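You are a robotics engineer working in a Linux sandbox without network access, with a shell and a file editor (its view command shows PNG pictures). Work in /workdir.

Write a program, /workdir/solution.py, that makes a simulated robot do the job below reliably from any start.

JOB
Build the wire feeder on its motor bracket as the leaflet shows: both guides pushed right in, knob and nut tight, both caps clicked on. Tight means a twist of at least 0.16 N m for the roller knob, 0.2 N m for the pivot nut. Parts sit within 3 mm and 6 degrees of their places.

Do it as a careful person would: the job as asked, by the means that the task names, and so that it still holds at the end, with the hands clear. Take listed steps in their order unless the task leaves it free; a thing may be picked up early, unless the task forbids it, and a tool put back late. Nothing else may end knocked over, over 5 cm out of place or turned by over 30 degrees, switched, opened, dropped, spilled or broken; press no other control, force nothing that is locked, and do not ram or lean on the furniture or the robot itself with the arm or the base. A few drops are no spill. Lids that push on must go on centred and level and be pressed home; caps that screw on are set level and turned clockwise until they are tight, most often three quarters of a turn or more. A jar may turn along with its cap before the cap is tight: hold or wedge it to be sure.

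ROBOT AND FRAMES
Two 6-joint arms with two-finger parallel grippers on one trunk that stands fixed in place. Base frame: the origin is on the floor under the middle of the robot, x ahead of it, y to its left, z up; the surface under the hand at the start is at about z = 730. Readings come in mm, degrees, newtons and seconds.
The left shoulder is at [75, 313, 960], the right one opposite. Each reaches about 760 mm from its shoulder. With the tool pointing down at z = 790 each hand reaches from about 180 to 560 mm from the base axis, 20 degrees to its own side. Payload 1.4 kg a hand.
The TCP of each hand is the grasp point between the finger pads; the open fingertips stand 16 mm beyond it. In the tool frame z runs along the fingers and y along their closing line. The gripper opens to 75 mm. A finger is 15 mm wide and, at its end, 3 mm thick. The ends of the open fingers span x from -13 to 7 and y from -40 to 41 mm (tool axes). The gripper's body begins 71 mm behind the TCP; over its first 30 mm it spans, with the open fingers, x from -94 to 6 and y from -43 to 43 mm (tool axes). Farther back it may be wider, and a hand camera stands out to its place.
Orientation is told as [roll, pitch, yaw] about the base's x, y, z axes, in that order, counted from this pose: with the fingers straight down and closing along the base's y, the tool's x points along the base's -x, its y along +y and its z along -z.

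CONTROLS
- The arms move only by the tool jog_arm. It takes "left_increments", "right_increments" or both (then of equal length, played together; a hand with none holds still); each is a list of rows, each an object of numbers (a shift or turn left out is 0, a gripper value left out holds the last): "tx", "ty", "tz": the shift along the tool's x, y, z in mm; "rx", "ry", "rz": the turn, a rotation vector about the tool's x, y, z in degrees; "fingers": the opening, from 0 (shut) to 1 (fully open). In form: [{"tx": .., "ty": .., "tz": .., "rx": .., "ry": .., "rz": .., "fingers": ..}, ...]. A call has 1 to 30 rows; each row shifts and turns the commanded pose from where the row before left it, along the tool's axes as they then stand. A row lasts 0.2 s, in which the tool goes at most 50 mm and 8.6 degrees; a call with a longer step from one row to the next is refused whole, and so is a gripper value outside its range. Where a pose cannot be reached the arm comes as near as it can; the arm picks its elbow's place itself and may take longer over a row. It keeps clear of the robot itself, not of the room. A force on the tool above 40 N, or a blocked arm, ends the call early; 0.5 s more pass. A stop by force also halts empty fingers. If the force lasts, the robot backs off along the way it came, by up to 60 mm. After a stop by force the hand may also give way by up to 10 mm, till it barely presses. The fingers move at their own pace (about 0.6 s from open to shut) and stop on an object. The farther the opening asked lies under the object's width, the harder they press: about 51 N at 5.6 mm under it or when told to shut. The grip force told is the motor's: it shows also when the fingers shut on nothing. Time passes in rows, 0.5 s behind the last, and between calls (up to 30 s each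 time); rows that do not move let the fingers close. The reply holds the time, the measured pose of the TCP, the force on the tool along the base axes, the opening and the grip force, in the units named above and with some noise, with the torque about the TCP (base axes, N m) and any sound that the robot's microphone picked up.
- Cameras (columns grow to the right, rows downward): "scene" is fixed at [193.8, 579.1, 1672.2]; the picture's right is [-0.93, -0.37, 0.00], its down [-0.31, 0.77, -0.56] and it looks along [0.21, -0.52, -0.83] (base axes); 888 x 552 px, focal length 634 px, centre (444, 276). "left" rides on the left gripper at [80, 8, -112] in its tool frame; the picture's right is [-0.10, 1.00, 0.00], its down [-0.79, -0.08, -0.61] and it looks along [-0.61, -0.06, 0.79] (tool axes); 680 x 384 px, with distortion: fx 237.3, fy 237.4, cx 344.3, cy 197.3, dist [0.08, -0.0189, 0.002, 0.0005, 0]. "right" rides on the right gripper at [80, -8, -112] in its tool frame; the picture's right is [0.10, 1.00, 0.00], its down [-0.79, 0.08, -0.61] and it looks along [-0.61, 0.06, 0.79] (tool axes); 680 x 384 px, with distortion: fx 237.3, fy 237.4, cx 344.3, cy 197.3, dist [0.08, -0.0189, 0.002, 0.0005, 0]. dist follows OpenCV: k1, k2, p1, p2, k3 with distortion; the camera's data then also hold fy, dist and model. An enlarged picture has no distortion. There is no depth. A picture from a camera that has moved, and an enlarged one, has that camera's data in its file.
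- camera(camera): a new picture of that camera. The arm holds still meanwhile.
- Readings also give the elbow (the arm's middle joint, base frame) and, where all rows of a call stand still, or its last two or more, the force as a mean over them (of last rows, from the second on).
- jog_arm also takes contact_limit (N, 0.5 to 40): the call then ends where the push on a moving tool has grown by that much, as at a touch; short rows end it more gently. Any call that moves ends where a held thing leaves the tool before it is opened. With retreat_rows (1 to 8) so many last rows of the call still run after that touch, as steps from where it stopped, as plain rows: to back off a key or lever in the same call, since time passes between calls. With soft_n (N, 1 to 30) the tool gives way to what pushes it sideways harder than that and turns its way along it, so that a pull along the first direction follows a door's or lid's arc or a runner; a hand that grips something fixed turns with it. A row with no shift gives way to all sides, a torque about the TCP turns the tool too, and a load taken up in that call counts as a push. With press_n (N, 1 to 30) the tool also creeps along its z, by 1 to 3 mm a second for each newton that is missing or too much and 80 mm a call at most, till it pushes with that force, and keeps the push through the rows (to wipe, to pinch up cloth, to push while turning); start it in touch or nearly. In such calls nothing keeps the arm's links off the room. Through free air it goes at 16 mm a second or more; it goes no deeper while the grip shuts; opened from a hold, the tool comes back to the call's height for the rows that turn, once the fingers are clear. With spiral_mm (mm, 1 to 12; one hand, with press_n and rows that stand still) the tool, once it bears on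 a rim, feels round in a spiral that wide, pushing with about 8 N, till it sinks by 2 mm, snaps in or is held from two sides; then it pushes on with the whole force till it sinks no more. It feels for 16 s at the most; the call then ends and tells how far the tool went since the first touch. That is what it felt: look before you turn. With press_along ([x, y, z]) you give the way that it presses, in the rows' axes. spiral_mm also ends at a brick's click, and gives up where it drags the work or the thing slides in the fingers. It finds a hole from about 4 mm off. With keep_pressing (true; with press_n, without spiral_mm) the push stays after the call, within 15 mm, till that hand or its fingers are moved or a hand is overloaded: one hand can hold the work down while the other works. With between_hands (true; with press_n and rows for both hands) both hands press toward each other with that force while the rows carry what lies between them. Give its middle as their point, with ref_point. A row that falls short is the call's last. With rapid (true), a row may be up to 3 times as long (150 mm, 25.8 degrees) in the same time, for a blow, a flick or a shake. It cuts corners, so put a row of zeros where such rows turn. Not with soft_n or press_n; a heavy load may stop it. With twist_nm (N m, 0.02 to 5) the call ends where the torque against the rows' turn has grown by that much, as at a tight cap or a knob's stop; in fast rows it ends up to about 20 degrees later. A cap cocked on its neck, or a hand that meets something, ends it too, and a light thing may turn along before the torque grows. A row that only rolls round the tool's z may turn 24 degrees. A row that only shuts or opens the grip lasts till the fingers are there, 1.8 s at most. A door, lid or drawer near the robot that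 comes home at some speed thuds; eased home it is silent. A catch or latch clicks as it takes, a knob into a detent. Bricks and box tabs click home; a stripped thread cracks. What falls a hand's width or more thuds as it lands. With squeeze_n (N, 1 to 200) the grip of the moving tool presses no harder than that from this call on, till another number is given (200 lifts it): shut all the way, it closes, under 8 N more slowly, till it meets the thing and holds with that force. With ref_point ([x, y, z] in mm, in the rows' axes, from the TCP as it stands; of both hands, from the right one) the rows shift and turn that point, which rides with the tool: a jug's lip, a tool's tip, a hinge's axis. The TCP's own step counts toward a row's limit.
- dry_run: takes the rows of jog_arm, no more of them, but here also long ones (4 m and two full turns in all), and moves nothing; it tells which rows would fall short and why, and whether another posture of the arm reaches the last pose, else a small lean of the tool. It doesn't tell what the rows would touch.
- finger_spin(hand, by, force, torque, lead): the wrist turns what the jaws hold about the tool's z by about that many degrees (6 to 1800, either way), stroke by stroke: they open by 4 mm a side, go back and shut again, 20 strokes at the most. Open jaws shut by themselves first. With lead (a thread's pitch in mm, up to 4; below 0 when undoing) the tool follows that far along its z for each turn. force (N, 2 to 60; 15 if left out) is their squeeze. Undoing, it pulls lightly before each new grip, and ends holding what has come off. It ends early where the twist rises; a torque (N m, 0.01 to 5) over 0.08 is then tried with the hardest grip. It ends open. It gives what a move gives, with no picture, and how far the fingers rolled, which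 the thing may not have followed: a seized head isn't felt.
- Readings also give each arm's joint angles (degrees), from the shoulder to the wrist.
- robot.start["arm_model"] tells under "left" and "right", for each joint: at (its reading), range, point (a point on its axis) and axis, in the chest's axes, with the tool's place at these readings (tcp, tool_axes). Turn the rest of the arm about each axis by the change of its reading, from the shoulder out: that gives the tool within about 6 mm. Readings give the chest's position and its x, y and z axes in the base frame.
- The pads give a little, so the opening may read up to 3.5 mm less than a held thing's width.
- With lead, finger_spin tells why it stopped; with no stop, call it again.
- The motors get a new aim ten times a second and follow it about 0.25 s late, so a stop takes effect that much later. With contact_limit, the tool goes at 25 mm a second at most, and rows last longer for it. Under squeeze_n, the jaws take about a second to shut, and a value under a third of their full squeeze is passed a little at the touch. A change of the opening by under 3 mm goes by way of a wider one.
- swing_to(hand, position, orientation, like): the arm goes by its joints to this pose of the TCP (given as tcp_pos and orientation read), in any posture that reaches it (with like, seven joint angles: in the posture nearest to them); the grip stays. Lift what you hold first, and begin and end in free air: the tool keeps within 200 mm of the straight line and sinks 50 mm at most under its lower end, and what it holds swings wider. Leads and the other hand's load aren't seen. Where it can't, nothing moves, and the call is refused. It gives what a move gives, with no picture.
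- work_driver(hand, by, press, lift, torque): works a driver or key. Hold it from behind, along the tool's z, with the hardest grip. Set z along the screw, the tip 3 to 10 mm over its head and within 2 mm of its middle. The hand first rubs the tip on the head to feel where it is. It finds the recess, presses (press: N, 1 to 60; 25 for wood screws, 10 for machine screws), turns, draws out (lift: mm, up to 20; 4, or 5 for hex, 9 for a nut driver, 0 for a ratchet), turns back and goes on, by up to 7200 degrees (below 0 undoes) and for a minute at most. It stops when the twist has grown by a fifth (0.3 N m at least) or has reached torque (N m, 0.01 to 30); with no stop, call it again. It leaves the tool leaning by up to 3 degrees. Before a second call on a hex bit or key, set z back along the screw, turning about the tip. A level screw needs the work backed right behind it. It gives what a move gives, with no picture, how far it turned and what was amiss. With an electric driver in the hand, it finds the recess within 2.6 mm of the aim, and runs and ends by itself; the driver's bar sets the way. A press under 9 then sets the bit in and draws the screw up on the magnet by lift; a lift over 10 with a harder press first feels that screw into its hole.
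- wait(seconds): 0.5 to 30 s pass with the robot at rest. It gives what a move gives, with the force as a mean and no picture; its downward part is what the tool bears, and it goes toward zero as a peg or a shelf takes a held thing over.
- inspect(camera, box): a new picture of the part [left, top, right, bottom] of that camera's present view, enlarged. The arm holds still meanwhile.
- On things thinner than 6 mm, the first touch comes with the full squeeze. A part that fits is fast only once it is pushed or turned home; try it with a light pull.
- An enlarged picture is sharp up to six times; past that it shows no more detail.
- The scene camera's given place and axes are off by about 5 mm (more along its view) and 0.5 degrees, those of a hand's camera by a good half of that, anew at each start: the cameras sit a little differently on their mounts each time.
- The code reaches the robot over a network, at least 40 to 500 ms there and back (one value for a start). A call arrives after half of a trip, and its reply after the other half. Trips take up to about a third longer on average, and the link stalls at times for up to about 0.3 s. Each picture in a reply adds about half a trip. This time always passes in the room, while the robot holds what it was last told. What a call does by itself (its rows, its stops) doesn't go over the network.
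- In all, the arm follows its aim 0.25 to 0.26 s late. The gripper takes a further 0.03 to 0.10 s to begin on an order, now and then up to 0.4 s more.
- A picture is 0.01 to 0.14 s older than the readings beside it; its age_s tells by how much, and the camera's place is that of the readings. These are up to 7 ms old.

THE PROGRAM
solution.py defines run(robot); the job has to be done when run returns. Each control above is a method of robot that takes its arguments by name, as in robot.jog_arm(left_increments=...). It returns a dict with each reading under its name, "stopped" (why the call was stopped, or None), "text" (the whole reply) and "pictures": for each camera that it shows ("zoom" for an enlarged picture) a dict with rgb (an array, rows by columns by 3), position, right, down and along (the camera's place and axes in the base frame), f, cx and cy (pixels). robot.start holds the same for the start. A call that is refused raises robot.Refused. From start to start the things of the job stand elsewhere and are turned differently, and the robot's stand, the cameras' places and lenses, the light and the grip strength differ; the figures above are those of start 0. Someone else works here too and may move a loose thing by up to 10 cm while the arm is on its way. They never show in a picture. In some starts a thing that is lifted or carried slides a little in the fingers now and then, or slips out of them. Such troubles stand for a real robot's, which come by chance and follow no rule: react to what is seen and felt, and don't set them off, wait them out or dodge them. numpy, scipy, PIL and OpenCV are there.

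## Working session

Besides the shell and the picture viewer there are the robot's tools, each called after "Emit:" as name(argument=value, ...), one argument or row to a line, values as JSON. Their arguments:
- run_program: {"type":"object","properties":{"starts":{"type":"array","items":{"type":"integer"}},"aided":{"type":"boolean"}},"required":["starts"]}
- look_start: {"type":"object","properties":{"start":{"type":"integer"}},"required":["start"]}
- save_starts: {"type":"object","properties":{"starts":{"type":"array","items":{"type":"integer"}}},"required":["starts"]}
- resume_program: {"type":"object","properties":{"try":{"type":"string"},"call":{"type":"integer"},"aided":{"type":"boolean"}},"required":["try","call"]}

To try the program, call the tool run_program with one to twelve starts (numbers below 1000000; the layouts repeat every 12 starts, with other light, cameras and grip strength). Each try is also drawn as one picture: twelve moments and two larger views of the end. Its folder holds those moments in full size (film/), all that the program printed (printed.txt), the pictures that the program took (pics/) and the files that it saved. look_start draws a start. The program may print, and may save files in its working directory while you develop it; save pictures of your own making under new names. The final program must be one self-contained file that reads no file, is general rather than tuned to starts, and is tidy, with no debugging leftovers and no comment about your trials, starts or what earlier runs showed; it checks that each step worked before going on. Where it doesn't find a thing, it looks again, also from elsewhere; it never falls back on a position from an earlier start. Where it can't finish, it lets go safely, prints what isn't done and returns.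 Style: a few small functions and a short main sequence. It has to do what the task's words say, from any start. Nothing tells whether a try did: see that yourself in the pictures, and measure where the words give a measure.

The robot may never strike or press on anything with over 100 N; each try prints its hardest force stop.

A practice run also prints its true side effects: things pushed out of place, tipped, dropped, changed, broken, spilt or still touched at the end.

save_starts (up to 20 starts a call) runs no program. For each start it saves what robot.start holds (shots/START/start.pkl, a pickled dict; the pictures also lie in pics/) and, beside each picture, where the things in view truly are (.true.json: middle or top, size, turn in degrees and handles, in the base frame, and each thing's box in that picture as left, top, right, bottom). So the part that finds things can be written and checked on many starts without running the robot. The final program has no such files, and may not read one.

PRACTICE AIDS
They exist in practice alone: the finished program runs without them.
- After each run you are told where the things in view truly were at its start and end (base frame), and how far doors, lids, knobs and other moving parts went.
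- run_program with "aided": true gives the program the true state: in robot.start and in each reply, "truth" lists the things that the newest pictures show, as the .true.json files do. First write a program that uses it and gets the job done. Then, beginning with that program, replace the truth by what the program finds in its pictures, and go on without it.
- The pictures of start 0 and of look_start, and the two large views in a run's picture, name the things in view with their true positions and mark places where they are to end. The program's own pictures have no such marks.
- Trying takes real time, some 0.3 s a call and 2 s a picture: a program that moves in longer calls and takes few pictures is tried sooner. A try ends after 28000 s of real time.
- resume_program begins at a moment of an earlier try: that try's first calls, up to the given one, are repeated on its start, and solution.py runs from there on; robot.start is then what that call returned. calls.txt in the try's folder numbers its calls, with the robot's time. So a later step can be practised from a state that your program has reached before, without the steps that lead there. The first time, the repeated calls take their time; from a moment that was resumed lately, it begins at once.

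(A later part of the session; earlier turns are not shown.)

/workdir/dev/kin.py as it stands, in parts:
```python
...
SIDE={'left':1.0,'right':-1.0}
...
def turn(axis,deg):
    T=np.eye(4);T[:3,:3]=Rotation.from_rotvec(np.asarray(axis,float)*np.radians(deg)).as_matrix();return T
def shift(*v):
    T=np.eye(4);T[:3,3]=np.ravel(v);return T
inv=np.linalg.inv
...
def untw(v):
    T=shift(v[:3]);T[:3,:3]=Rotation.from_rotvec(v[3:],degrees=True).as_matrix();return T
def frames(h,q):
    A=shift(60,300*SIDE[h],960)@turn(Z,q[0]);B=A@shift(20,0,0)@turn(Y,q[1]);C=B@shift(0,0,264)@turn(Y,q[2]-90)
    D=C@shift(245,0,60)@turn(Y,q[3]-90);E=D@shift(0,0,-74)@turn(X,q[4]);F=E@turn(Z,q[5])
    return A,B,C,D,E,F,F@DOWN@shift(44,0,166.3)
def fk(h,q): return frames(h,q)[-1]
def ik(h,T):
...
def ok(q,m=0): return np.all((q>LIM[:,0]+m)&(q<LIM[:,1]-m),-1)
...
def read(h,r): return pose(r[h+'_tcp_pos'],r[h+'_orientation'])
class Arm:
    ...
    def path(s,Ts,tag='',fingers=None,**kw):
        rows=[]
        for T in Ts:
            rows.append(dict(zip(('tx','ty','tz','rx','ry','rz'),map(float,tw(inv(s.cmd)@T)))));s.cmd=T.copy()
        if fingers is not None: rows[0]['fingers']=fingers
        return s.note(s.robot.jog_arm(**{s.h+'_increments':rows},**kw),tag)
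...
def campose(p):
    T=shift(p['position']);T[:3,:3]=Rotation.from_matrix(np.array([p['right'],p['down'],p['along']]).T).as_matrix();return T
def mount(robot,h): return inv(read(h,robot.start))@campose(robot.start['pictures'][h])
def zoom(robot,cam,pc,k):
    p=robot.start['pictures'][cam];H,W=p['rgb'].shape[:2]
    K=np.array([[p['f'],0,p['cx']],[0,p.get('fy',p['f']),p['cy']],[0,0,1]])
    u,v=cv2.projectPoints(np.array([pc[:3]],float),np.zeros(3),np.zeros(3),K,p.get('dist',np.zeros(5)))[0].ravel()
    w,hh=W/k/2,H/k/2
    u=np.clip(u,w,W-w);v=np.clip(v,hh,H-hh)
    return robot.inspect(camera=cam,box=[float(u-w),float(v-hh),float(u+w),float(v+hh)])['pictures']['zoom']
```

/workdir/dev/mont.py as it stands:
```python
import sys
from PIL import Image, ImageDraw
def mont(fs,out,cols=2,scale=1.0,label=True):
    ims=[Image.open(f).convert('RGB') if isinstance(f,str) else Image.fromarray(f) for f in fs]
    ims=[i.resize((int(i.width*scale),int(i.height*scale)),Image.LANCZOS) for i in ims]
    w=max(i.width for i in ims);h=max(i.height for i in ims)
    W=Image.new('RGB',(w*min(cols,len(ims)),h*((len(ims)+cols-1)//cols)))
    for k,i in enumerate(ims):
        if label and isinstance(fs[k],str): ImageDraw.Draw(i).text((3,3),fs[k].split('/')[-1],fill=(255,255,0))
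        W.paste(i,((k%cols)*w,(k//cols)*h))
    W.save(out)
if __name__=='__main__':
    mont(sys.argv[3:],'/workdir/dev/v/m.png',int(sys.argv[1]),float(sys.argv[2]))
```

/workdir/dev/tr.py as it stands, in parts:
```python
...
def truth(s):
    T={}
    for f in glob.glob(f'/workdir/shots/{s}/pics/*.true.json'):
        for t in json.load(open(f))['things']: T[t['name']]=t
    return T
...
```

```bash
cd /workdir && python3 dev/mont.py 4 0.65 $(ls runs/007_start2/pics/*zoom.png | sed -n 2,21p)
```

```text
(no output)
```

View /workdir/dev/v/m.png

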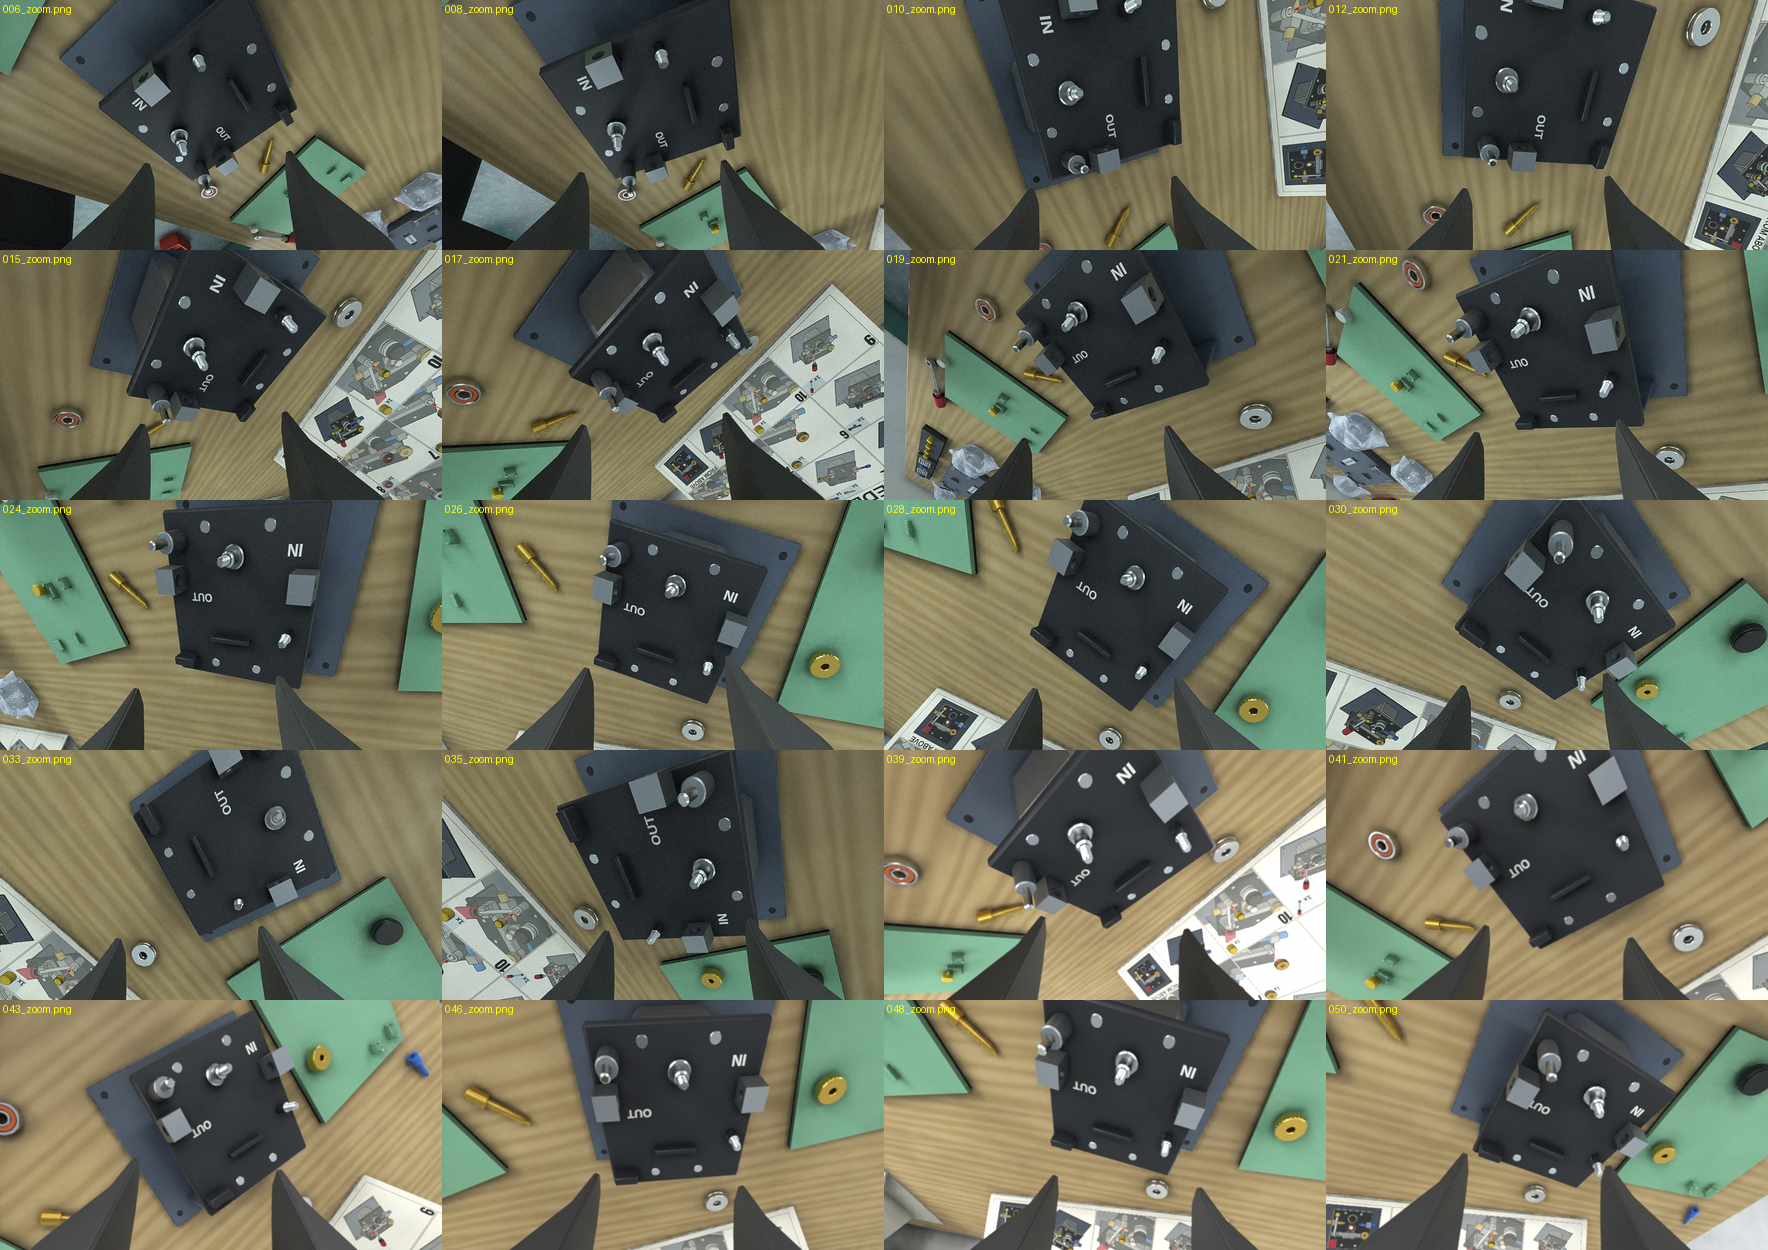

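```bash
cd /workdir/dev; cat > b0.py <<'E'
from kin import *
import json
from scipy.optimize import least_squares
a=json.load(open('../runs/003_start9/pics/061_zoom.json'));b=json.load(open('../runs/002_start9/pics/008_zoom.json'))
B=shift(410,-110,730)@turn(Z,-90)
pts=dict(s1=((1265,30),(1206,835)),s2=((1428,45),(1137,760)),s3=((1272,334),(1452,716)),s4=((1373,342),(1391,659)),
 o1=((1135,127),(1328,820)),o2=((1189,131),(1298,795)),o3=((1192,193),(1339,780)),o4=((1141,190),(1368,803)),
 i1=((1485,159),(1172,660)),i2=((1539,163),(1147,636)),i3=((1524,221),(1186,623)),i4=((1473,217),(1212,646)),
 lev=((1159,82),(1257,786)),sh=((1341,127),(1212,718)),piv=((1461,297),(1271,608)),col=((1341,106),(1214,767)),lsh=((1173,69),(1259,823)),pc=((1556,14),(1067,720)),rib=((1273,287),(1392,730)))
ua=(np.array([v[0] for v in pts.values()])-[884,0])/1.3;ub=np.array([v[1] for v in pts.values()])-[888,552]
def proj(c,T,P):
    q=(P-T[:3,3])@T[:3,:3];return q[:,:2]/q[:,2:]*c['f']+[c['cx'],c['cy']]
Ta=inv(B)@campose(a);Tb=inv(B)@campose(b)
corn=np.array([[-85,-80,4],[85,80,4],[85,-80,4]]);uc=np.array([[127,273],[725,360],[360,546]])
def f(x):
    P=x[12:].reshape(-1,3);A=Ta@untw(x[:6]);C=Tb@untw(x[6:12])
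    return np.r_[(proj(a,A,P)-ua).ravel(),(proj(b,C,P)-ub).ravel(),(proj(b,C,corn)-uc).ravel(),x[:6]/10,x[6:12]/[5,5,8,.5,.5,.5],(P[:4,2]-P[:4,2].mean())*5,(P[4:12,2]-P[4:12,2].mean())*5,P[0,0]+P[1,0],P[0,1]-P[1,1]]
r=least_squares(f,np.r_[np.zeros(12),np.tile([0,0,70.],len(pts))])
print(r.x[:12],np.abs(r.fun).max())
for k,p in zip(pts,r.x[12:].reshape(-1,3)): print(k,p)
C=Tb@untw(r.x[6:12]);z=r.x[14]
def back(u,z):
    d=C[:3,:3]@[(u[0]-888-b['cx'])/b['f'],(u[1]-552-b['cy'])/b['f'],1];return C[:3,3]+d*(z-C[2,3])/d[2]
for u in ((1240,910),(1543,765),(1502,774),(1516,768),(1467,738)): print(back(u,z))
for u in ((1053,824), (1571,906), (1256,1063),(1215,965),(1198,958),(1325,918),(1128,880),(1526,890),(1533,887)): print(back(u,4))
E
python3 b0.py
```

```text
[  7.07   6.38   1.85   0.59  -2.29   0.44  -3.97  -1.92 -14.3    0.51  -0.04   0.56] 3.384105906622821
s1 [ 24.19 -55.51  69.03]
s2 [-24.14 -55.13  68.98]
s3 [21.53 51.06 69.07]
s4 [-18.63  51.48  69.05]
o1 [ 60.52 -29.29  88.91]
o2 [ 44.26 -30.13  88.95]
o3 [ 44.81 -12.81  88.79]
o4 [ 60.66 -11.89  88.84]
i1 [-43.5  -28.31  88.93]
i2 [-60.08 -28.61  89.  ]
i3 [-59.65 -11.51  88.89]
i4 [-43.11 -11.03  88.82]
lev [ 47.26 -47.04 104.69]
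sh [ -0.1  -36.76  96.2 ]
piv [-43.74  15.14  93.75]
col [  0.29 -37.33  74.  ]
lsh [ 47.48 -47.14  88.11]
pc [-60.17 -64.83  66.97]
rib [20.69 25.57 75.03]
[ 62.38 -65.41  69.03]
[61.89 62.37 69.03]
[57.39 47.48 69.03]
[57.66 53.49 69.03]
[34.32 48.68 69.03]
[-76.73 -67.98   4.  ]
[73.68 69.    4.  ]
[ 72.63 -68.84   4.  ]
[ 23.78 -55.87   4.  ]
[ 17.2  -59.12   4.  ]
[26.49 -9.73  4.  ]
[-33.03 -59.68   4.  ]
[57.25 60.34  4.  ]
[57.46 63.46  4.  ]
```

```bash
mkdir -p /workdir/dev/src; cd /workdir/dev; cat > src/00_base.py <<'E'
"""Builds the wire feeder on its motor bracket, in the leaflet's order.

The joint readings are only good to some millimetres and degrees, so all fine work is done relative to the
hand cameras: simple shape models of the bracket and of the parts are fitted to the edges in their pictures.
Poses are 4 x 4 matrices; units are mm, degrees, newtons and seconds.
"""
import itertools
from dataclasses import dataclass

import cv2
import numpy as np
from numpy.linalg import inv, norm
from scipy.optimize import least_squares
from scipy.spatial import ConvexHull, cKDTree
from scipy.spatial.transform import Rotation

X, Y, Z = np.eye(3)
HERE = np.eye(4)
TABLE = 730.0


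class Trouble(Exception):
    """A step did not work out; the message says how."""


# ---------------------------------------------------------------------------------------------- poses

def shift(*offset):
    pose = np.eye(4)
    pose[:3, 3] = np.ravel(offset)
    return pose


def turn(axis, angle=1.0):
    pose = np.eye(4)
    pose[:3, :3] = cv2.Rodrigues(np.radians(angle) * np.asarray(axis, float))[0]
    return pose


def from_step(step):
    return shift(step[:3]) @ turn(step[3:])


def to_step(pose):
    return np.r_[pose[:3, 3], Rotation.from_matrix(pose[:3, :3]).as_rotvec(degrees=True)]


def carry(pose, points):
    return np.asarray(points) @ pose[:3, :3].T + pose[:3, 3]


def unit(vector):
    return vector / np.maximum(norm(vector, axis=-1, keepdims=True), 1e-12)


def angle_between(a, b):
    return np.degrees(np.arctan2(norm(np.cross(a, b)), np.dot(a, b)))


def aimed(pose, axis, direction):
    """The pose, turned on the spot by the least that makes its own `axis` point along `direction`."""
    now = pose[:3, :3] @ axis
    swing = turn(unit(np.cross(now, direction)), angle_between(now, direction))
    return shift(pose[:3, 3]) @ swing @ shift(-pose[:3, 3]) @ pose
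E
cat > src/10_shapes.py <<'E'
# ---------------------------------------------------------------------------------------------- shapes

class Shape:
    """Convex solids with a colour each, and the edges by which a camera knows them.

    An edge sample is a point, its tangent and the normals of the faces on both sides. A cone is kept
    as its frame and end circles, since its outline depends on the view.
    """

    def __init__(self, solids=(), edges=np.zeros((0, 4, 3)), cones=()):
        self.solids, self.edges, self.cones = list(solids), edges, list(cones)

    def __add__(self, other):
        return Shape(self.solids + other.solids, np.vstack([self.edges, other.edges]), self.cones + other.cones)

    def at(self, pose):
        edges = self.edges @ pose[:3, :3].T
        edges[:, 0] += pose[:3, 3]
        back = inv(pose)
        solids = [(carry(pose, corners), planes @ back, colour) for corners, planes, colour in self.solids]
        return Shape(solids, edges, [(pose @ frame, *ends) for frame, *ends in self.cones])

    def plain(self):
        """The same solids without their edges."""
        return Shape(self.solids)

    def corners(self):
        return np.vstack([solid[0] for solid in self.solids])

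    def hides(self, points, eye):
        """Which of the points cannot be seen from the eye."""
        hidden = np.zeros(len(points), bool)
        for _, planes, _ in self.solids:
            start = planes[:, :3] @ points.T + planes[:, 3:] + 0.1
            end = (planes[:, :3] @ eye + planes[:, 3] + 0.1)[:, None]
            crossing = start / (start - end + 1e-9)
            enters = np.where(start > 0, np.where(end > 0, 2, crossing), 0).max(0)
            hidden |= enters < np.where(end > 0, crossing, 1).min(0)
        return hidden

    def distance(self, points):
        """About how far each point is from the shape; below zero inside it."""
        flat = points.reshape(-1, 3)
        nearest = np.full(len(flat), 20.0)
        for corners, planes, _ in self.solids:
            near = np.all((flat > corners.min(0) - 20) & (flat < corners.max(0) + 20), 1)
            nearest[near] = np.minimum(nearest[near], (flat[near] @ planes[:, :3].T + planes[:, 3]).max(1))
        return nearest.reshape(points.shape[:-1])

    def outline(self, eye):
        """Points and tangents of the edges and rounded outlines that face the eye."""
        facing = np.einsum('nij,nj->ni', self.edges[:, 2:], unit(eye - self.edges[:, 0])).max(1) > 0.1
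        samples = [self.edges[facing, :2]]
        for frame, z0, r0, z1, r1 in self.cones:
            x, y, z = (eye - frame[:3, 3]) @ frame[:3, :3]
            graze = (r0 + (r1 - r0) * (z - z0) / (z1 - z0)) / np.hypot(x, y)
            for side in (-1, 1) if abs(graze) < 0.8 else ():
                angle = np.arctan2(y, x) + side * np.arccos(graze)
                out = np.array([np.cos(angle), np.sin(angle), 0])
                samples.append(line(*carry(frame, [r0 * out + z0 * Z, r1 * out + z1 * Z])).edges[:, :2])
        samples = np.vstack(samples)
        return samples[:, 0], samples[:, 1]


def edge(points, tangents, face, other_face):
    return Shape(edges=np.stack(np.broadcast_arrays(points, tangents, face, other_face), 1))


def line(start, end, face=Z, other_face=Z):
    span = np.subtract(end, start)
    count = int(min(norm(span) * 1.25, 3.1 * norm(span) ** 0.5))
    return edge(start + np.outer(np.arange(1, count + 1) / (count + 1), span), unit(span), face, other_face)


def spokes(count):
    angles = np.arange(count) * 2 * np.pi / count
    return np.c_[np.cos(angles), np.sin(angles), np.zeros(count)]


def ring(z, radius, face=Z, rim=False):
    """A circle round the z axis: a mark on a flat face or, as a rim, that face's outer edge."""
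    out = spokes(int(17.1 * radius ** 0.5))
    return edge(radius * out + z * Z, np.cross(Z, out), face, out if rim else face)


def solid(corners, colour):
    corners = np.array(corners, float)
    return Shape([(corners, np.unique(ConvexHull(corners).equations.round(5), axis=0), colour)])


def box(xs, ys, zs, colour):
    corners = np.array(list(itertools.product(xs, ys, zs)), float)
    shape = solid(corners, colour)
    for a, b in itertools.combinations(corners, 2):
        if np.count_nonzero(a - b) == 1:
            shape += line(a, b, *np.diag(np.sign(a - corners.mean(0)))[a == b])
    return shape


def cone(z0, r0, z1, r1, colour, rims=(True, True)):
    shape = solid(np.vstack([r0 * spokes(16) + z0 * Z, r1 * spokes(16) + z1 * Z]), colour)
    for z, radius, face in itertools.compress(((z0, r0, -Z), (z1, r1, Z)), rims):
        shape += ring(z, radius, face, rim=True)
    return shape + Shape(cones=[(HERE, z0, r0, z1, r1)])


def cylinder(z0, z1, radius, colour, rims=(True, True)):
    return cone(z0, radius, z1, radius, colour, rims)


def joined(shapes):
    return sum(shapes, Shape())
E
cat > src/30_fit.py <<'E'
# ---------------------------------------------------------------------------------------------- edge fitting

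class Picture:
    """An enlarged, and so undistorted, picture. Points are given in the camera's frame."""

    def __init__(self, data):
        self.rgb = data['rgb'].astype(np.float32)
        self.focal = data['f']
        self.centre = np.array([data['cx'], data['cy']]) - 0.5
        self.size = np.array(self.rgb.shape[1::-1])

    def project(self, points):
        return points[..., :2] / np.maximum(points[..., 2:], 1.0) * self.focal + self.centre

    def rays(self, pixels):
        flat = (np.asarray(pixels) - self.centre) / self.focal
        return np.concatenate([flat, np.ones_like(flat[..., :1])], -1)

    def shows(self, pixels, margin=2):
        return np.all((pixels > margin) & (pixels < self.size - 1 - margin), -1)

    def steps_across(self, pixels, normals, reach):
        """Offsets and strengths (0 to 1) of the colour steps on short lines through the pixels."""
        pace = max(1.0, reach / 10)
        offsets = np.arange(-np.ceil(reach / pace) - 2, np.ceil(reach / pace) + 3) * pace
        smooth = cv2.GaussianBlur(self.rgb, (0, 0), 0.8 * pace)
        lines = pixels[:, None] + offsets[:, None] * normals[:, None]
        beside = 1.5 * pace * normals[:, None, ::-1] * [1, -1]
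        colours = sum(cv2.remap(smooth, (lines + k * beside).astype(np.float32), None, cv2.INTER_LINEAR,
                                borderMode=cv2.BORDER_REPLICATE) for k in (-1, 0, 1)) / 3
        slope = norm(colours[:, 2:] - colours[:, :-2], axis=2)
        before, here, after = slope[:, :-2], slope[:, 1:-1], slope[:, 2:]
        strength = np.where((here > before) & (here >= after), np.maximum(here - 5, 0), 0)
        finer = np.clip(0.5 * (after - before) / np.maximum(2 * here - before - after, 1e-6), -1, 1)
        return offsets[2:-2] + finer * pace, strength / (strength + 20)


class EdgeSearch:
    """The visible edge samples of a shape at a pose, with the colour steps that a picture has near each."""

    def __init__(self, picture, points, tangents, pose, reach):
        pixels = picture.project(carry(pose, points))
        along = unit(picture.project(carry(pose, points + 0.1 * tangents)) - pixels)
        shown = picture.shows(pixels)
        self.picture, self.points, self.pixels = picture, points[shown], pixels[shown]
        self.normals = along[shown, ::-1] * [1, -1]
        if shown.any():
            self.scale = picture.focal / np.median(carry(pose, self.points)[:, 2])
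            self.offsets, self.strengths = picture.steps_across(self.pixels, self.normals, max(3, reach * self.scale))

    def match(self, pose, spread):
        """For each sample: how far its likeliest edge lies (mm), its weight, and how a small step moves it."""
        seen = carry(pose, self.points)
        gaps = self.offsets - np.sum((self.picture.project(seen) - self.pixels) * self.normals, 1, keepdims=True)
        likely = self.strengths * np.exp(-0.5 * (gaps / max(spread * self.scale, 0.6)) ** 2)
        best = np.arange(len(gaps)), likely.argmax(1)
        push = np.c_[self.normals, -np.sum(self.normals * seen[:, :2], 1) / seen[:, 2]]
        push = (push * self.picture.focal / seen[:, 2:] / self.scale) @ pose[:3, :3]
        return gaps[best] / self.scale, likely[best], np.c_[push, np.radians(np.cross(self.points, push))]


def edge_searches(shape, pose, pictures, cover, reach):
    eye = inv(pose)[:3, 3]
    points, tangents = shape.outline(eye)
    free = ~shape.hides(points, eye) & ~cover.hides(carry(pose, points), np.zeros(3))
    searches = [EdgeSearch(picture, points[free], tangents[free], pose, reach) for picture in pictures]
    return [search for search in searches if len(search.points) >= 10]


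def fit_edges(shape, guess, pictures, reach, doubt, cover=Shape()):
    """Moves a shape onto the edges in the pictures; returns its pose and how well it fits there (0 to 1).

    `reach` is how far off the edges may lie, `doubt` how far off the guess may be along and about the shape's
    own axes, and `cover` what else stands before the camera.
    """
    pose, quality = guess, 0.0
    hold = np.diag(1 / np.square(doubt, dtype=float))
    for span in np.geomspace(reach, 0.6, 2 + int(np.log2(reach / 0.6))):
        searches = edge_searches(shape, pose, pictures, cover, span)
        if not searches:
            return guess, 0.0
        for spread in span * np.array([0.6, 0.45, 0.35, 0.25]):
            gaps, weights, moves = map(np.concatenate, zip(*(s.match(pose, spread) for s in searches)))
            weighted = moves.T * weights / (2 * spread) ** 2
            strayed = to_step(inv(guess) @ pose)
            pose = pose @ from_step(np.linalg.solve(weighted @ moves + hold, weighted @ gaps - hold @ strayed))
            quality = np.minimum(2 * weights, 1).mean()
    return pose, quality
E
cat > build.py <<'E'
import glob,sys
src='\n\n'.join(open(f).read().rstrip('\n')+'\n' for f in sorted(glob.glob('/workdir/dev/src/*.py')))
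open('/workdir/dev/sol.py','w').write(src)
E
python3 build.py
cat > dv.py <<'E'
import pickle,json,glob,time,sys
import numpy as np,cv2
from sol import *
import kin
from mont import mont
def draw(pic,shape,pose,cover=Shape(),k=1,im=None,col=(0,255,0)):
    if im is None: im=cv2.resize(pic.rgb.astype(np.uint8),None,fx=k,fy=k,interpolation=cv2.INTER_CUBIC)
    eye=inv(pose)[:3,3];P,_=shape.outline(eye)
    P=P[~shape.hides(P,eye)&~cover.hides(carry(pose,P),np.zeros(3))]
    for u in (pic.project(carry(pose,P))+.5)*k-.5:
        if abs(u).max()<5000: cv2.circle(im,tuple(np.round(u*16).astype(int)),10,col,-1,cv2.LINE_AA,4)
    return im
def show(ims,cols=2,scale=1): mont(ims,'/workdir/dev/v/m.png',cols,scale)
def refine(make,par,obs,fixed=(),iters=4,reach=1.5,doubt=(5,5,5,5,5,5),hold=0.5,verbose=True):
    """obs: list of [pics,pose,cover]; joint refinement of the parameters and the poses"""
    keys=[k for k in par if k not in fixed]
    for it in range(iters):
        sp=reach*(0.25**(it/max(1,iters-1)))
        S=make(**par);SS=[make(**{**par,k:par[k]+1e-4}) for k in keys]
        H=np.eye(len(keys))*hold;g=np.zeros(len(keys));res=[];keep=[]
        for o in obs:
            pics,pose,cover=o;eye=inv(pose)[:3,3];P,Tn=S.outline(eye)
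            D=[]
            for s in SS:
                Q=s.outline(eye)[0];D.append((Q-P)/1e-4 if Q.shape==P.shape else P*0)
            D=np.array(D);D[:,np.abs(D).max((0,2))>5]=0
            free=~S.hides(P,eye)&~cover.hides(carry(pose,P),np.zeros(3))
            A=np.zeros((6+len(keys),)*2);b=np.zeros(6+len(keys));A[:6,:6]=np.diag(.05/np.square(doubt))
            for pic in pics:
                f=free&pic.shows(pic.project(carry(pose,P)))
                if f.sum()<10: continue
                e=EdgeSearch(pic,P[f],Tn[f],pose,sp*2);gaps,w,J=e.match(pose,sp*.6)
                J=np.c_[J,np.einsum('ni,kni->nk',J[:,:3],D[:,f])]
                A+=(J.T*w)@J;b+=(J.T*w)@gaps;res.append((np.sqrt((w*gaps**2).sum()/w.sum()),np.minimum(2*w,1).mean()))
            Ai=inv(A[:6,:6]);H+=A[6:,6:]-A[6:,:6]@Ai@A[:6,6:];g+=b[6:]-A[6:,:6]@Ai@b[:6];keep.append((o,Ai,A[:6,6:],b[:6]))
        d=np.linalg.solve(H,g)
        for o,Ai,C,b in keep: o[1]=o[1]@from_step(Ai@(b-C@d))
        for k,v in zip(keys,d): par[k]+=v
    if verbose: print('rms,q',np.mean(res,0),' '.join(f'{k}={v:.2f}' for k,v in par.items()))
    return par
E
cat > b1.py <<'E'
from dv import *
def make(sx,sy,tx1,tx2,ty,sz,sr,pz,px0,px1,py0,py1,ix0,ix1,ox0,ox1,cy0,cy1,cz,lx,ly,lz,lr,lt,ltr,hx,hy,colz,colr,bx,by,bz,ox,oy,orad,x0,y0,wy,wz,wr,vx,vy,vr,vt,ht,hr):
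    S=joined(ring(sz,sr).at(shift(x,y,0)) for x,y in((sx,sy),(-sx,sy),(tx1,ty),(tx2,ty)))
    S+=box((px0,px1),(py0,py1),(pz-6,pz),0)+box((ix0,ix1),(cy0,cy1),(pz-3,cz),0)+box((ox0,ox1),(cy0,cy1),(pz-3,cz),0)
    S+=joined(ring(x,wr,Z*s).at(shift(0,wy,wz)@turn(Y,90)) for x,s in((ix0,-1),(ix1,1),(ox0,-1),(ox1,1)))
    S+=(cylinder(pz,lz,lr,0)+cylinder(lz,lt,ltr,0,(0,1))).at(shift(lx,ly,0))
    S+=(cylinder(pz,colz,colr,0,(0,1))+cylinder(colz,83,5,0).plain()+cylinder(83,ht,hr,0,(0,1))).at(shift(hx,hy,0))
    S+=(cylinder(pz,82,4,0).plain()+cylinder(82,vt,vr,0,(0,1))).at(shift(vx,vy,0))
    S+=(box((-bx,bx),(-by,by),(0,bz),0)+joined(ring(bz,orad).at(shift(a*ox,b*oy,0)) for a in(-1,1) for b in(-1,1))).at(shift(x0,y0,0))
    S+=box((-28,28),(-65,-9),(4,pz-6),0).plain()+box((-55,57),(59,63),(4,pz-6),0).plain()
    return S
par=dict(sx=24.,sy=-55.3,tx1=21.5,tx2=-18.6,ty=51.3,sz=69.,sr=3.5,pz=68.,px0=-61.,px1=61.,py0=-65.,py1=63.,ix0=-60.,ix1=-43.5,ox0=44.,ox1=60.5,cy0=-29.,cy1=-12.,cz=88.5,lx=47.4,ly=-47.1,lz=88.,lr=7.,lt=103.,ltr=3.,hx=0.,hy=-37.,colz=73.,colr=8.,bx=85.,by=80.,bz=4.,ox=74.,oy=69.,orad=3.5,x0=0.,y0=0.,wy=-20.5,wz=79.,wr=4.5,vx=-43.7,vy=15.1,vr=3.,vt=93.,ht=95.,hr=3.)
if __name__=='__main__':
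  S=make(**par);obs=[];meta=[]
  for s,B in((2,shift(404,-28,730)@turn(Z,-102)),(3,shift(415,-29,730)@turn(Z,42))):
    for h,r,p in pickle.load(open(f'../runs/007_start{s}/views.pkl','rb')):
        pic=Picture(p);G=inv(kin.campose(p))@B;t=time.time();best=(G,0)
        # coarse: shift in the picture that makes the screws bright on dark
        g=np.log(pic.rgb.mean(2)+10);u=pic.project(carry(G,[[24,-55.3,69],[-24,-55.3,69],[21.5,51.3,69],[-18.6,51.3,69],[-43.7,15,90],[0,-37,85]]))
        d=cv2.dilate(np.minimum(cv2.GaussianBlur(g,(0,0),4)-cv2.medianBlur((g*40).astype(np.uint8),41)/40,.7)*(cv2.medianBlur(pic.rgb.mean(2).astype(np.uint8),41)<80),np.ones((11,11)))
        sc=sum(cv2.getRectSubPix(d.astype(np.float32),(121,121),tuple(map(float,x))) for x in u if pic.shows(x));sc=cv2.GaussianBlur(sc,(0,0),4)
        dv_,du=np.array(np.unravel_index(sc.argmax(),sc.shape))-60
        G=turn([-dv_,du,0],57.3/pic.focal)@G
        T,q=fit_edges(S,G,[pic],6,(10,10,10,4,4,4))
        obs.append([[pic],T,Shape()]);meta.append((s,h,r,p,B,q))
  print(np.array([m[-1] for m in meta]),time.time()-t)
  good=[o for o,m in zip(obs,meta) if m[-1]>.17]
  refine(make,par,good,fixed=('bx','bz','y0'),iters=6)
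  refine(make,par,good,fixed=('bx','bz','y0'),iters=5,reach=.8)
  pickle.dump((par,obs,meta),open('b1.pkl','wb'))
  S=make(**par)
  show([draw(obs[i][0][0],S,obs[i][1],k=1.3) for i in(5,8,14,40)])
E
time python3 b1.py
```

```text
[0.38 0.51 0.48 0.51 0.53 0.45 0.5  0.41 0.43 0.51 0.51 0.56 0.17 0.49 0.19 0.39 0.47 0.47 0.51 0.5  0.5  0.51 0.49 0.48 0.55 0.51 0.45 0.54 0.1  0.08 0.5  0.48 0.59
 0.56 0.51 0.16 0.52 0.49 0.17 0.23 0.53 0.22 0.21 0.33 0.52 0.41 0.53 0.46 0.53 0.48 0.53 0.36 0.51 0.42 0.44 0.48 0.54 0.47] 0.049571990966796875
rms,q [0.16 0.71] sx=24.06 sy=-54.18 tx1=20.06 tx2=-20.07 ty=52.18 sz=66.12 sr=3.86 pz=64.73 px0=-59.85 px1=59.83 py0=-64.86 py1=64.77 ix0=-60.18 ix1=-43.89 ox0=44.02 ox1=60.27 cy0=-29.14 cy1=-10.94 cz=85.26 lx=47.15 ly=-46.09 lz=85.28 lr=7.01 lt=101.14 ltr=2.87 hx=0.03 hy=-36.07 colz=71.03 colr=7.99 bx=85.00 by=80.03 bz=4.00 ox=74.17 oy=68.18 orad=3.28 x0=0.02 y0=0.00 wy=-20.05 wz=78.42 wr=4.27 vx=-45.03 vy=16.04 vr=3.05 vt=88.90 ht=92.43 hr=3.13
rms,q [0.16 0.71] sx=24.06 sy=-54.18 tx1=20.05 tx2=-20.08 ty=52.19 sz=66.12 sr=3.86 pz=64.68 px0=-59.79 px1=59.86 py0=-64.91 py1=64.80 ix0=-60.19 ix1=-43.89 ox0=44.01 ox1=60.26 cy0=-29.13 cy1=-10.92 cz=85.27 lx=47.14 ly=-46.08 lz=85.31 lr=7.01 lt=101.18 ltr=2.88 hx=0.03 hy=-36.06 colz=71.05 colr=7.99 bx=85.00 by=80.04 bz=4.00 ox=74.18 oy=68.19 orad=3.28 x0=0.04 y0=0.00 wy=-20.03 wz=78.42 wr=4.27 vx=-45.10 vy=16.06 vr=3.12 vt=88.56 ht=92.43 hr=3.14
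real	0m28.894s
user	0m48.505s
sys	0m0.789s
```

View /workdir/dev/v/m.png

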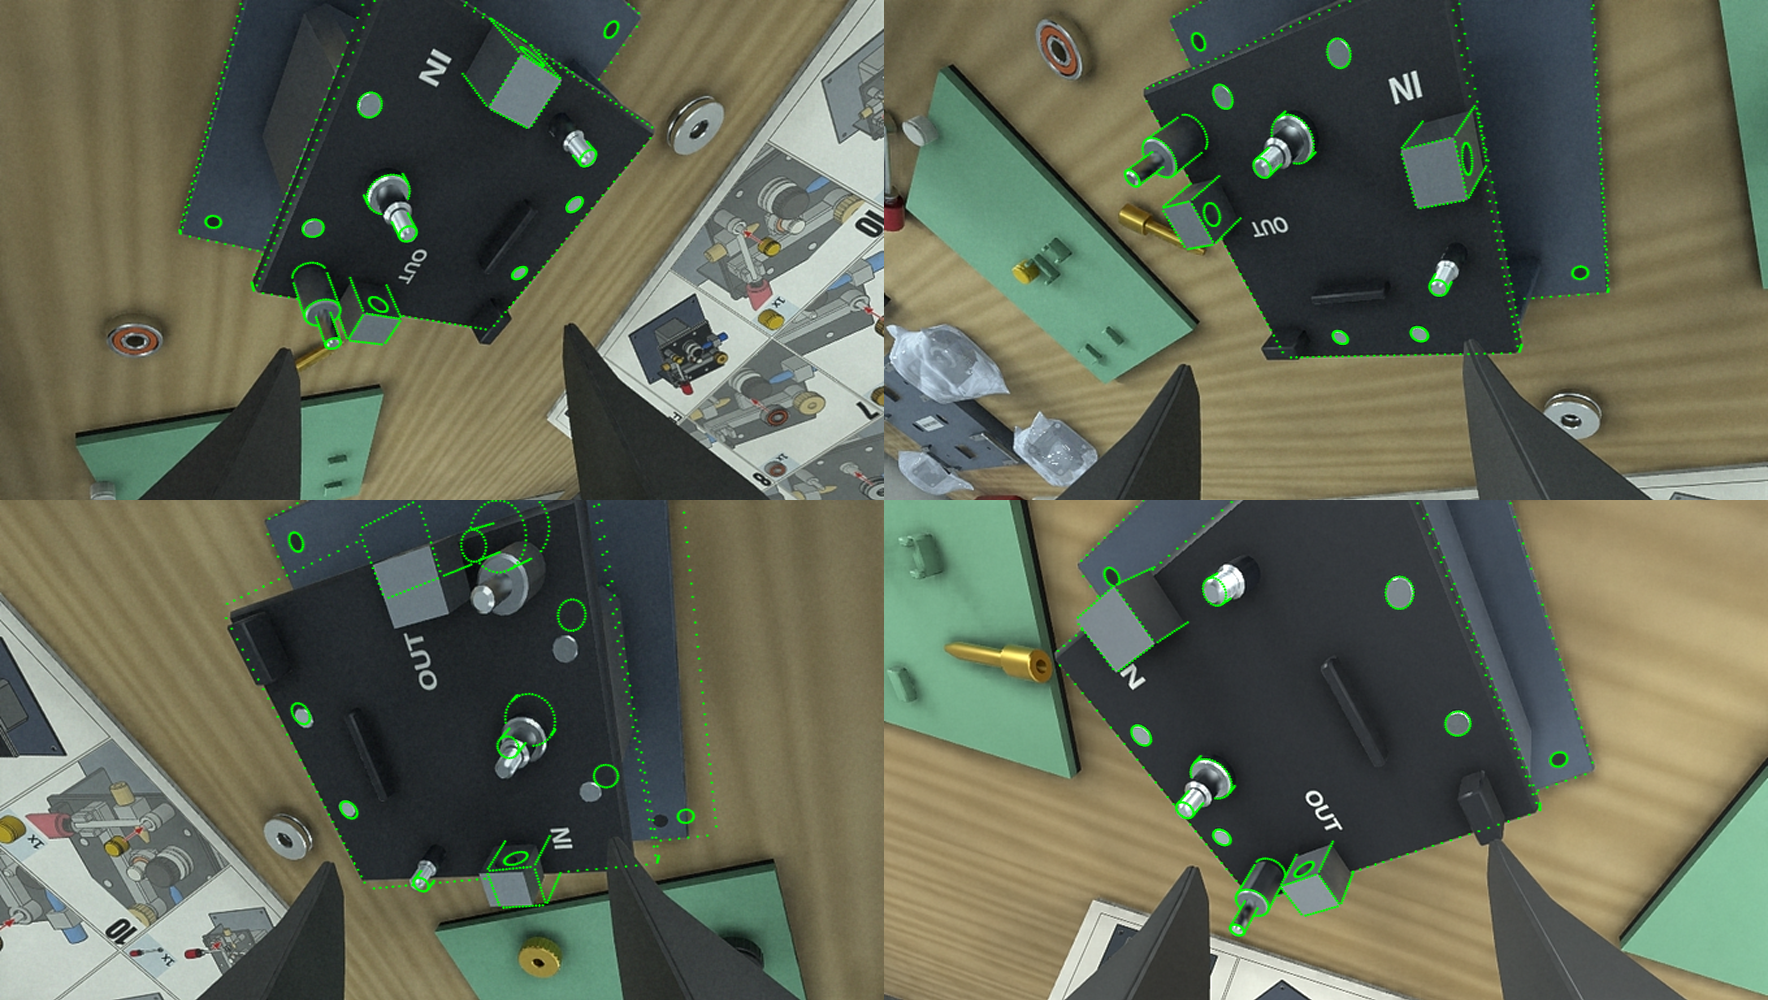

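```bash
cd /workdir/dev; export OMP_NUM_THREADS=1 OPENBLAS_NUM_THREADS=1; sed -i '1i import os;os.environ["OPENBLAS_NUM_THREADS"]="1"' dv.py; cat > c1.py <<'E'
from dv import *
from kin import frames,fk,ik,read,campose
par,obs,meta=pickle.load(open('b1.pkl','rb'))
def grav(h,q):
    F=frames(h,q)
    ms=[(1,1.5,(0,0,132)),(2,1.0,(122,0,55)),(3,.45,(0,0,-55)),(4,.4,(0,0,-20)),(5,.7,(10,0,-75))]
    t=np.zeros(6)
    for j,a in enumerate((2,1,1,1,0,2)):
        for l,m,c in ms:
            if l>=j: t[j]+=F[j][:3,a]@np.cross((carry(F[l],c)-F[j][:3,3])/1000,[0,0,-9.8*m])
    return t
for s in (2,3):
  for h in ('left','right'):
    D=[(o[1],m) for o,m in zip(obs,meta) if m[0]==s and m[1]==h and m[-1]>.38]
    Q=np.array([ik(h,read(h,m[2])) for _,m in D]);M=inv(read(h,D[0][1][2]))@campose(D[0][1][3])
    G=np.array([grav(h,q) for q in Q]);true=[m[4]@inv(T) for T,m in D]
    E=np.array([to_step(inv(fk(h,q))@t@inv(M)) for q,t in zip(Q,true)])
    print(s,h,len(D),'raw',E.mean(0),E.std(0))
    if s==2 and h=='right':
        for q,t,g in zip(Q,true,G): print(q,ik(h,t@inv(M))-q,g[1:])
    for mode in (0,1,2):
        def f(x):
            R=[to_step(inv(fk(h,q+x[:6]+(mode>0)*x[6:12]*g+(mode>1)*x[21:27]*np.tanh(g/.02))@from_step(x[12:18]))@shift(x[18],x[19],0)@shift(410,-28,0)@turn(Z,x[20])@shift(-410,28,0)@t@inv(M)) for q,g,t in zip(Q,G,true)]
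            return np.r_[(np.array(R)/[.4,.4,.4,.15,.15,.15]).ravel(),x[:6]/3,x[6:12]/1,x[12:18]/[3,3,3,.3,.3,.3],x[18:21]/.3,x[21:]/.5]
        r=least_squares(f,np.zeros(27));x=r.x
        print('  ',mode,(r.fun[:6*len(D)].reshape(-1,6)*[.4,.4,.4,.15,.15,.15]).std(0),'off',x[:6],'c',x[7:12],'m',x[12:18],'b',x[22:] if mode>1 else '')
E
python3 c1.py
```

```text
2 left 12 raw [-0.72 -4.06 -2.31 -0.58 -2.38 -3.09] [5.73 4.24 2.77 1.98 1.22 1.06]
   0 [1.93 2.64 1.98 0.35 0.49 0.27] off [-0.89 -1.79  4.22 -5.32 -0.23  2.91] c [-0. -0.  0. -0.  0.] m [ 0.18  2.87 -6.92 -0.46 -0.51 -0.05] b 
   1 [1.72 2.5  1.93 0.42 0.49 0.28] off [-0.88 -2.09  8.69 -5.44 -0.34  2.9 ] c [-0.03 -0.67 -1.02  1.7  -0.43] m [ 0.08  2.91 -6.2  -0.44 -0.35 -0.05] b 
   2 [1.8  2.29 1.88 0.45 0.51 0.28] off [-0.87 -2.07  8.75 -5.38 -0.43  2.87] c [-0.03 -0.71 -1.05 -1.08 -0.04] m [ 0.48  3.1  -6.04 -0.52 -0.2  -0.05] b [-0.06  0.24 -0.15  0.64 -0.03]
2 right 13 raw [ 0.56 -5.54  1.21  1.32  0.89  0.85] [5.85 2.62 1.97 1.26 1.84 0.84]
[  48.27   21.6   101.35   44.99  -26.53 -106.1 ] [-0.35  1.1  -1.05  2.26 -2.11 -0.41] [ 8.36  5.22  0.3   0.32 -0.02]
[ 29.84  50.29  51.98  81.63   2.43 -79.46] [-0.22  2.33 -4.31  3.73 -2.33 -1.01] [11.58  5.01 -0.1   0.04  0.  ]
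[ 11.98  31.09  98.23  47.15  35.76 -54.14] [-0.22  1.03 -1.44  2.3  -1.79 -1.12] [ 9.27  4.86  0.14 -0.3  -0.03]
[ 34.48  28.21  86.14  52.8   -1.82 -52.54] [-0.16  1.17 -1.58  2.43 -1.85 -0.68] [ 9.52  5.48  0.4   0.07 -0.01]
[ 47.5   43.1   60.67  71.78 -20.49 -52.43] [-0.38  1.79 -2.94  2.92 -2.15 -0.46] [11.12  5.29  0.16  0.26  0.01]
[ 35.3   21.95  97.15  43.69  -0.62 -22.53] [-0.49  1.18 -1.3   2.31 -1.86 -0.39] [ 8.74  5.55  0.54  0.03 -0.01]
[ 39.26  43.75  63.15  66.51  -3.59 -12.29] [-0.67  1.67 -2.8   2.88 -1.77 -0.61] [11.28  5.38  0.25  0.05  0.  ]
[24.72 44.49 63.04 67.37 24.53 18.9 ] [-0.56  2.03 -3.48  3.41 -1.84 -0.86] [11.31  5.33  0.2  -0.27 -0.02]
[24.14 29.03 88.79 51.99 24.83 34.4 ] [-0.21  1.78 -2.65  3.26 -1.7  -0.75] [ 9.5   5.36  0.33 -0.28 -0.02]
[ 49.09  42.22  65.78  68.25 -16.83  26.04] [-0.48  1.78 -2.89  2.83 -1.68 -0.49] [11.03  5.29  0.17  0.14  0.02]
[ 57.07  33.8   84.95  53.3  -20.55  34.05] [-0.65  1.53 -1.83  2.52 -1.67 -0.24] [10.04  5.29  0.28  0.17  0.03]
[ 59.67  52.72  59.42  77.65 -28.17  44.62] [-0.88  2.24 -3.55  3.07 -1.87 -0.46] [11.67  4.88 -0.22  0.23  0.01]
[ 55.68  41.03  72.66  67.37 -23.24  65.43] [-0.51  2.13 -2.95  3.21 -1.78 -0.5 ] [10.69  5.08 -0.    0.18  0.01]
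   0 [1.14 1.38 1.07 0.16 0.28 0.25] off [-0.44  0.65 -0.56  1.9  -1.76 -0.53] c [ 0.  0. -0.  0.  0.] m [-0.48 -0.55 -0.94 -0.03 -0.08  0.01] b 
   1 [1.09 1.08 0.86 0.22 0.25 0.2 ] off [-0.48  2.48  1.38  1.97 -1.73 -0.45] c [-0.13 -0.51  1.49 -0.72  0.34] m [-0.18 -0.2  -0.71 -0.09 -0.1   0.01] b 
   2 [1.05 1.09 0.86 0.22 0.26 0.2 ] off [-0.48  2.42  1.58  1.94 -1.73 -0.45] c [-0.14 -0.56  1.85 -0.74  0.08] m [-0.14 -0.18 -0.76 -0.09 -0.09  0.01] b [ 0.07  0.04 -0.1   0.    0.06]
3 left 8 raw [ 0.63  4.46  8.38 -0.53  2.2   0.36] [3.5  3.58 1.69 1.62 0.91 0.86]
   0 [1.32 0.91 1.03 0.2  0.13 0.28] off [ 0.27  1.38 -1.25  1.86  1.6  -0.78] c [ 0.  0. -0. -0.  0.] m [-3.96  0.46  4.2  -0.2   0.36  0.  ] b 
   1 [1.2  0.62 0.82 0.1  0.21 0.26] off [ 0.29  2.25 -5.29  2.11  1.64 -0.79] c [-0.05  0.6   0.9   0.38  1.28] m [-4.01  0.08  5.54 -0.14  0.3   0.01] b 
   2 [1.17 0.57 0.83 0.12 0.22 0.23] off [ 0.29  2.21 -5.01  1.94  1.65 -0.77] c [-0.06  0.6   0.88  0.94  0.13] m [-4.1   0.03  5.37 -0.1   0.32  0.01] b [ 0.06 -0.14  0.05 -0.12  0.25]
3 right 13 raw [-6.    2.9  -3.42 -0.49 -1.94 -1.91] [9.2  4.42 2.73 2.66 1.65 1.23]
   0 [1.48 1.23 1.01 0.23 0.18 0.23] off [ 0.95 -1.38  3.04 -5.28  1.19  2.12] c [-0.  0. -0. -0. -0.] m [-4.12 -0.65 -4.91  0.22 -0.02 -0.02] b 
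   1 [1.04 0.86 0.59 0.24 0.31 0.26] off [ 1.   -3.6   1.54 -5.1   1.09  2.01] c [ 0.18  0.39 -0.96  1.13  0.09] m [-4.39 -1.04 -4.46  0.25  0.02 -0.01] b 
   2 [1.   0.85 0.6  0.23 0.32 0.27] off [ 1.   -3.48  1.5  -5.16  1.09  2.02] c [ 0.18  0.4  -1.11  1.44  0.05] m [-4.38 -0.97 -4.51  0.23  0.03 -0.01] b [-0.1   0.04  0.12 -0.07  0.01]
```

```bash
cd /workdir; cat > solution.py <<'E'
import sys; sys.path.insert(0,'/workdir/dev')
from kin import *
import os,tr
def run(robot):
    s=int(os.getcwd().split('start')[-1]);TR=tr.truth(s%12)
    rng=np.random.default_rng(s)
    arms={h:Arm(robot,h) for h in SIDE}
    park=lambda h:pose([230,420*SIDE[h],980],[0,0,30*SIDE[h]])
    out=[]
    S=campose(robot.start['pictures']['scene'])
    strip=lambda r:{k:v for k,v in r.items() if k!='pictures'}
    if s==6:
        A=arms['right']
        for yaw in (-120,-75,-30,15,60):
            for f in (1,.2):
                A.swing(pose([256,-470,900],[0,0,yaw]));r=A.path([A.cmd]*4,fingers=f)
                out.append(('grip','scene',strip(r),zoom(robot,'scene',inv(S)@A.now@[-10,0,-60,1],1.6)))
                out.append(('tip','scene',strip(r),zoom(robot,'scene',inv(S)@A.now@[0,0,-5,1],5)))
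    for h in SIDE: arms[h].swing(park(h))
    for n in tr.names: out.append((n,'scene',None,zoom(robot,'scene',inv(S)@[*TR[n]['centre'],1],6)))
    for h in SIDE:
        A=arms[h];M=mount(robot,h)
        A.swing(pose([300,300*SIDE[h],1000],[0,25,0]));A.swing(pose([400,300*SIDE[h],860],[0,20,0]))
        for f in (1,.6,.2,0):
            r=A.path([A.cmd]*4,fingers=f)
            out.append(('own',h,strip(r),zoom(robot,h,inv(M)@[0,0,0,1],1)))
            out.append(('owntip',h,strip(r),zoom(robot,h,inv(M)@[0,0,0,1],3.3)))
        A.path([A.cmd]*4,fingers=1)
        for n in tr.names[1:]:
            c=np.array([*TR[n]['centre'],1.])
            if (c[1]>0)!=(h=='left'): continue
            k=0
            for _ in range(3000):
                T=pose([0,0,0],[rng.uniform(-25,25),rng.uniform(-40,38),rng.uniform(-150,150)])
                T[:3,3]=c[:3]-T[:3,:3]@[rng.uniform(0,50),rng.uniform(-10,10),rng.uniform(20,70)]
                if T[2,3]<795 or (T@M)[2,3]<830 or not ok(ik(h,T),5) or not ok(ik(h,shift(0,0,880-T[2,3])@T),3): continue
                P=np.array([T@[x,y,z,1] for x,y,z in ((0,40,16),(0,-40,16),(90,0,-112),(-94,45,-71),(-94,-45,-71))])
                if np.any((np.linalg.norm(P[:,:2]-TR[tr.names[0]]['centre'][:2],axis=1)<110)&(P[:,2]<860)) or P[:,0].max()>620: continue
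                try: A.swing(shift(0,0,880-T[2,3])@T);r=A.line(T)
                except robot.Refused as e: continue
                out.append((n,h,strip(r),zoom(robot,h,inv(A.now@M)@c,2 if n in('pressure arm','tension lever') else 3.5)))
                A.line(shift(0,0,880-T[2,3])@T)
                k+=1
                if k>=(4 if n=='pressure arm' else 2): break
        A.swing(park(h))
    pickle.dump(out,open('views.pkl','wb'))
E
```

```text
(no output)
```

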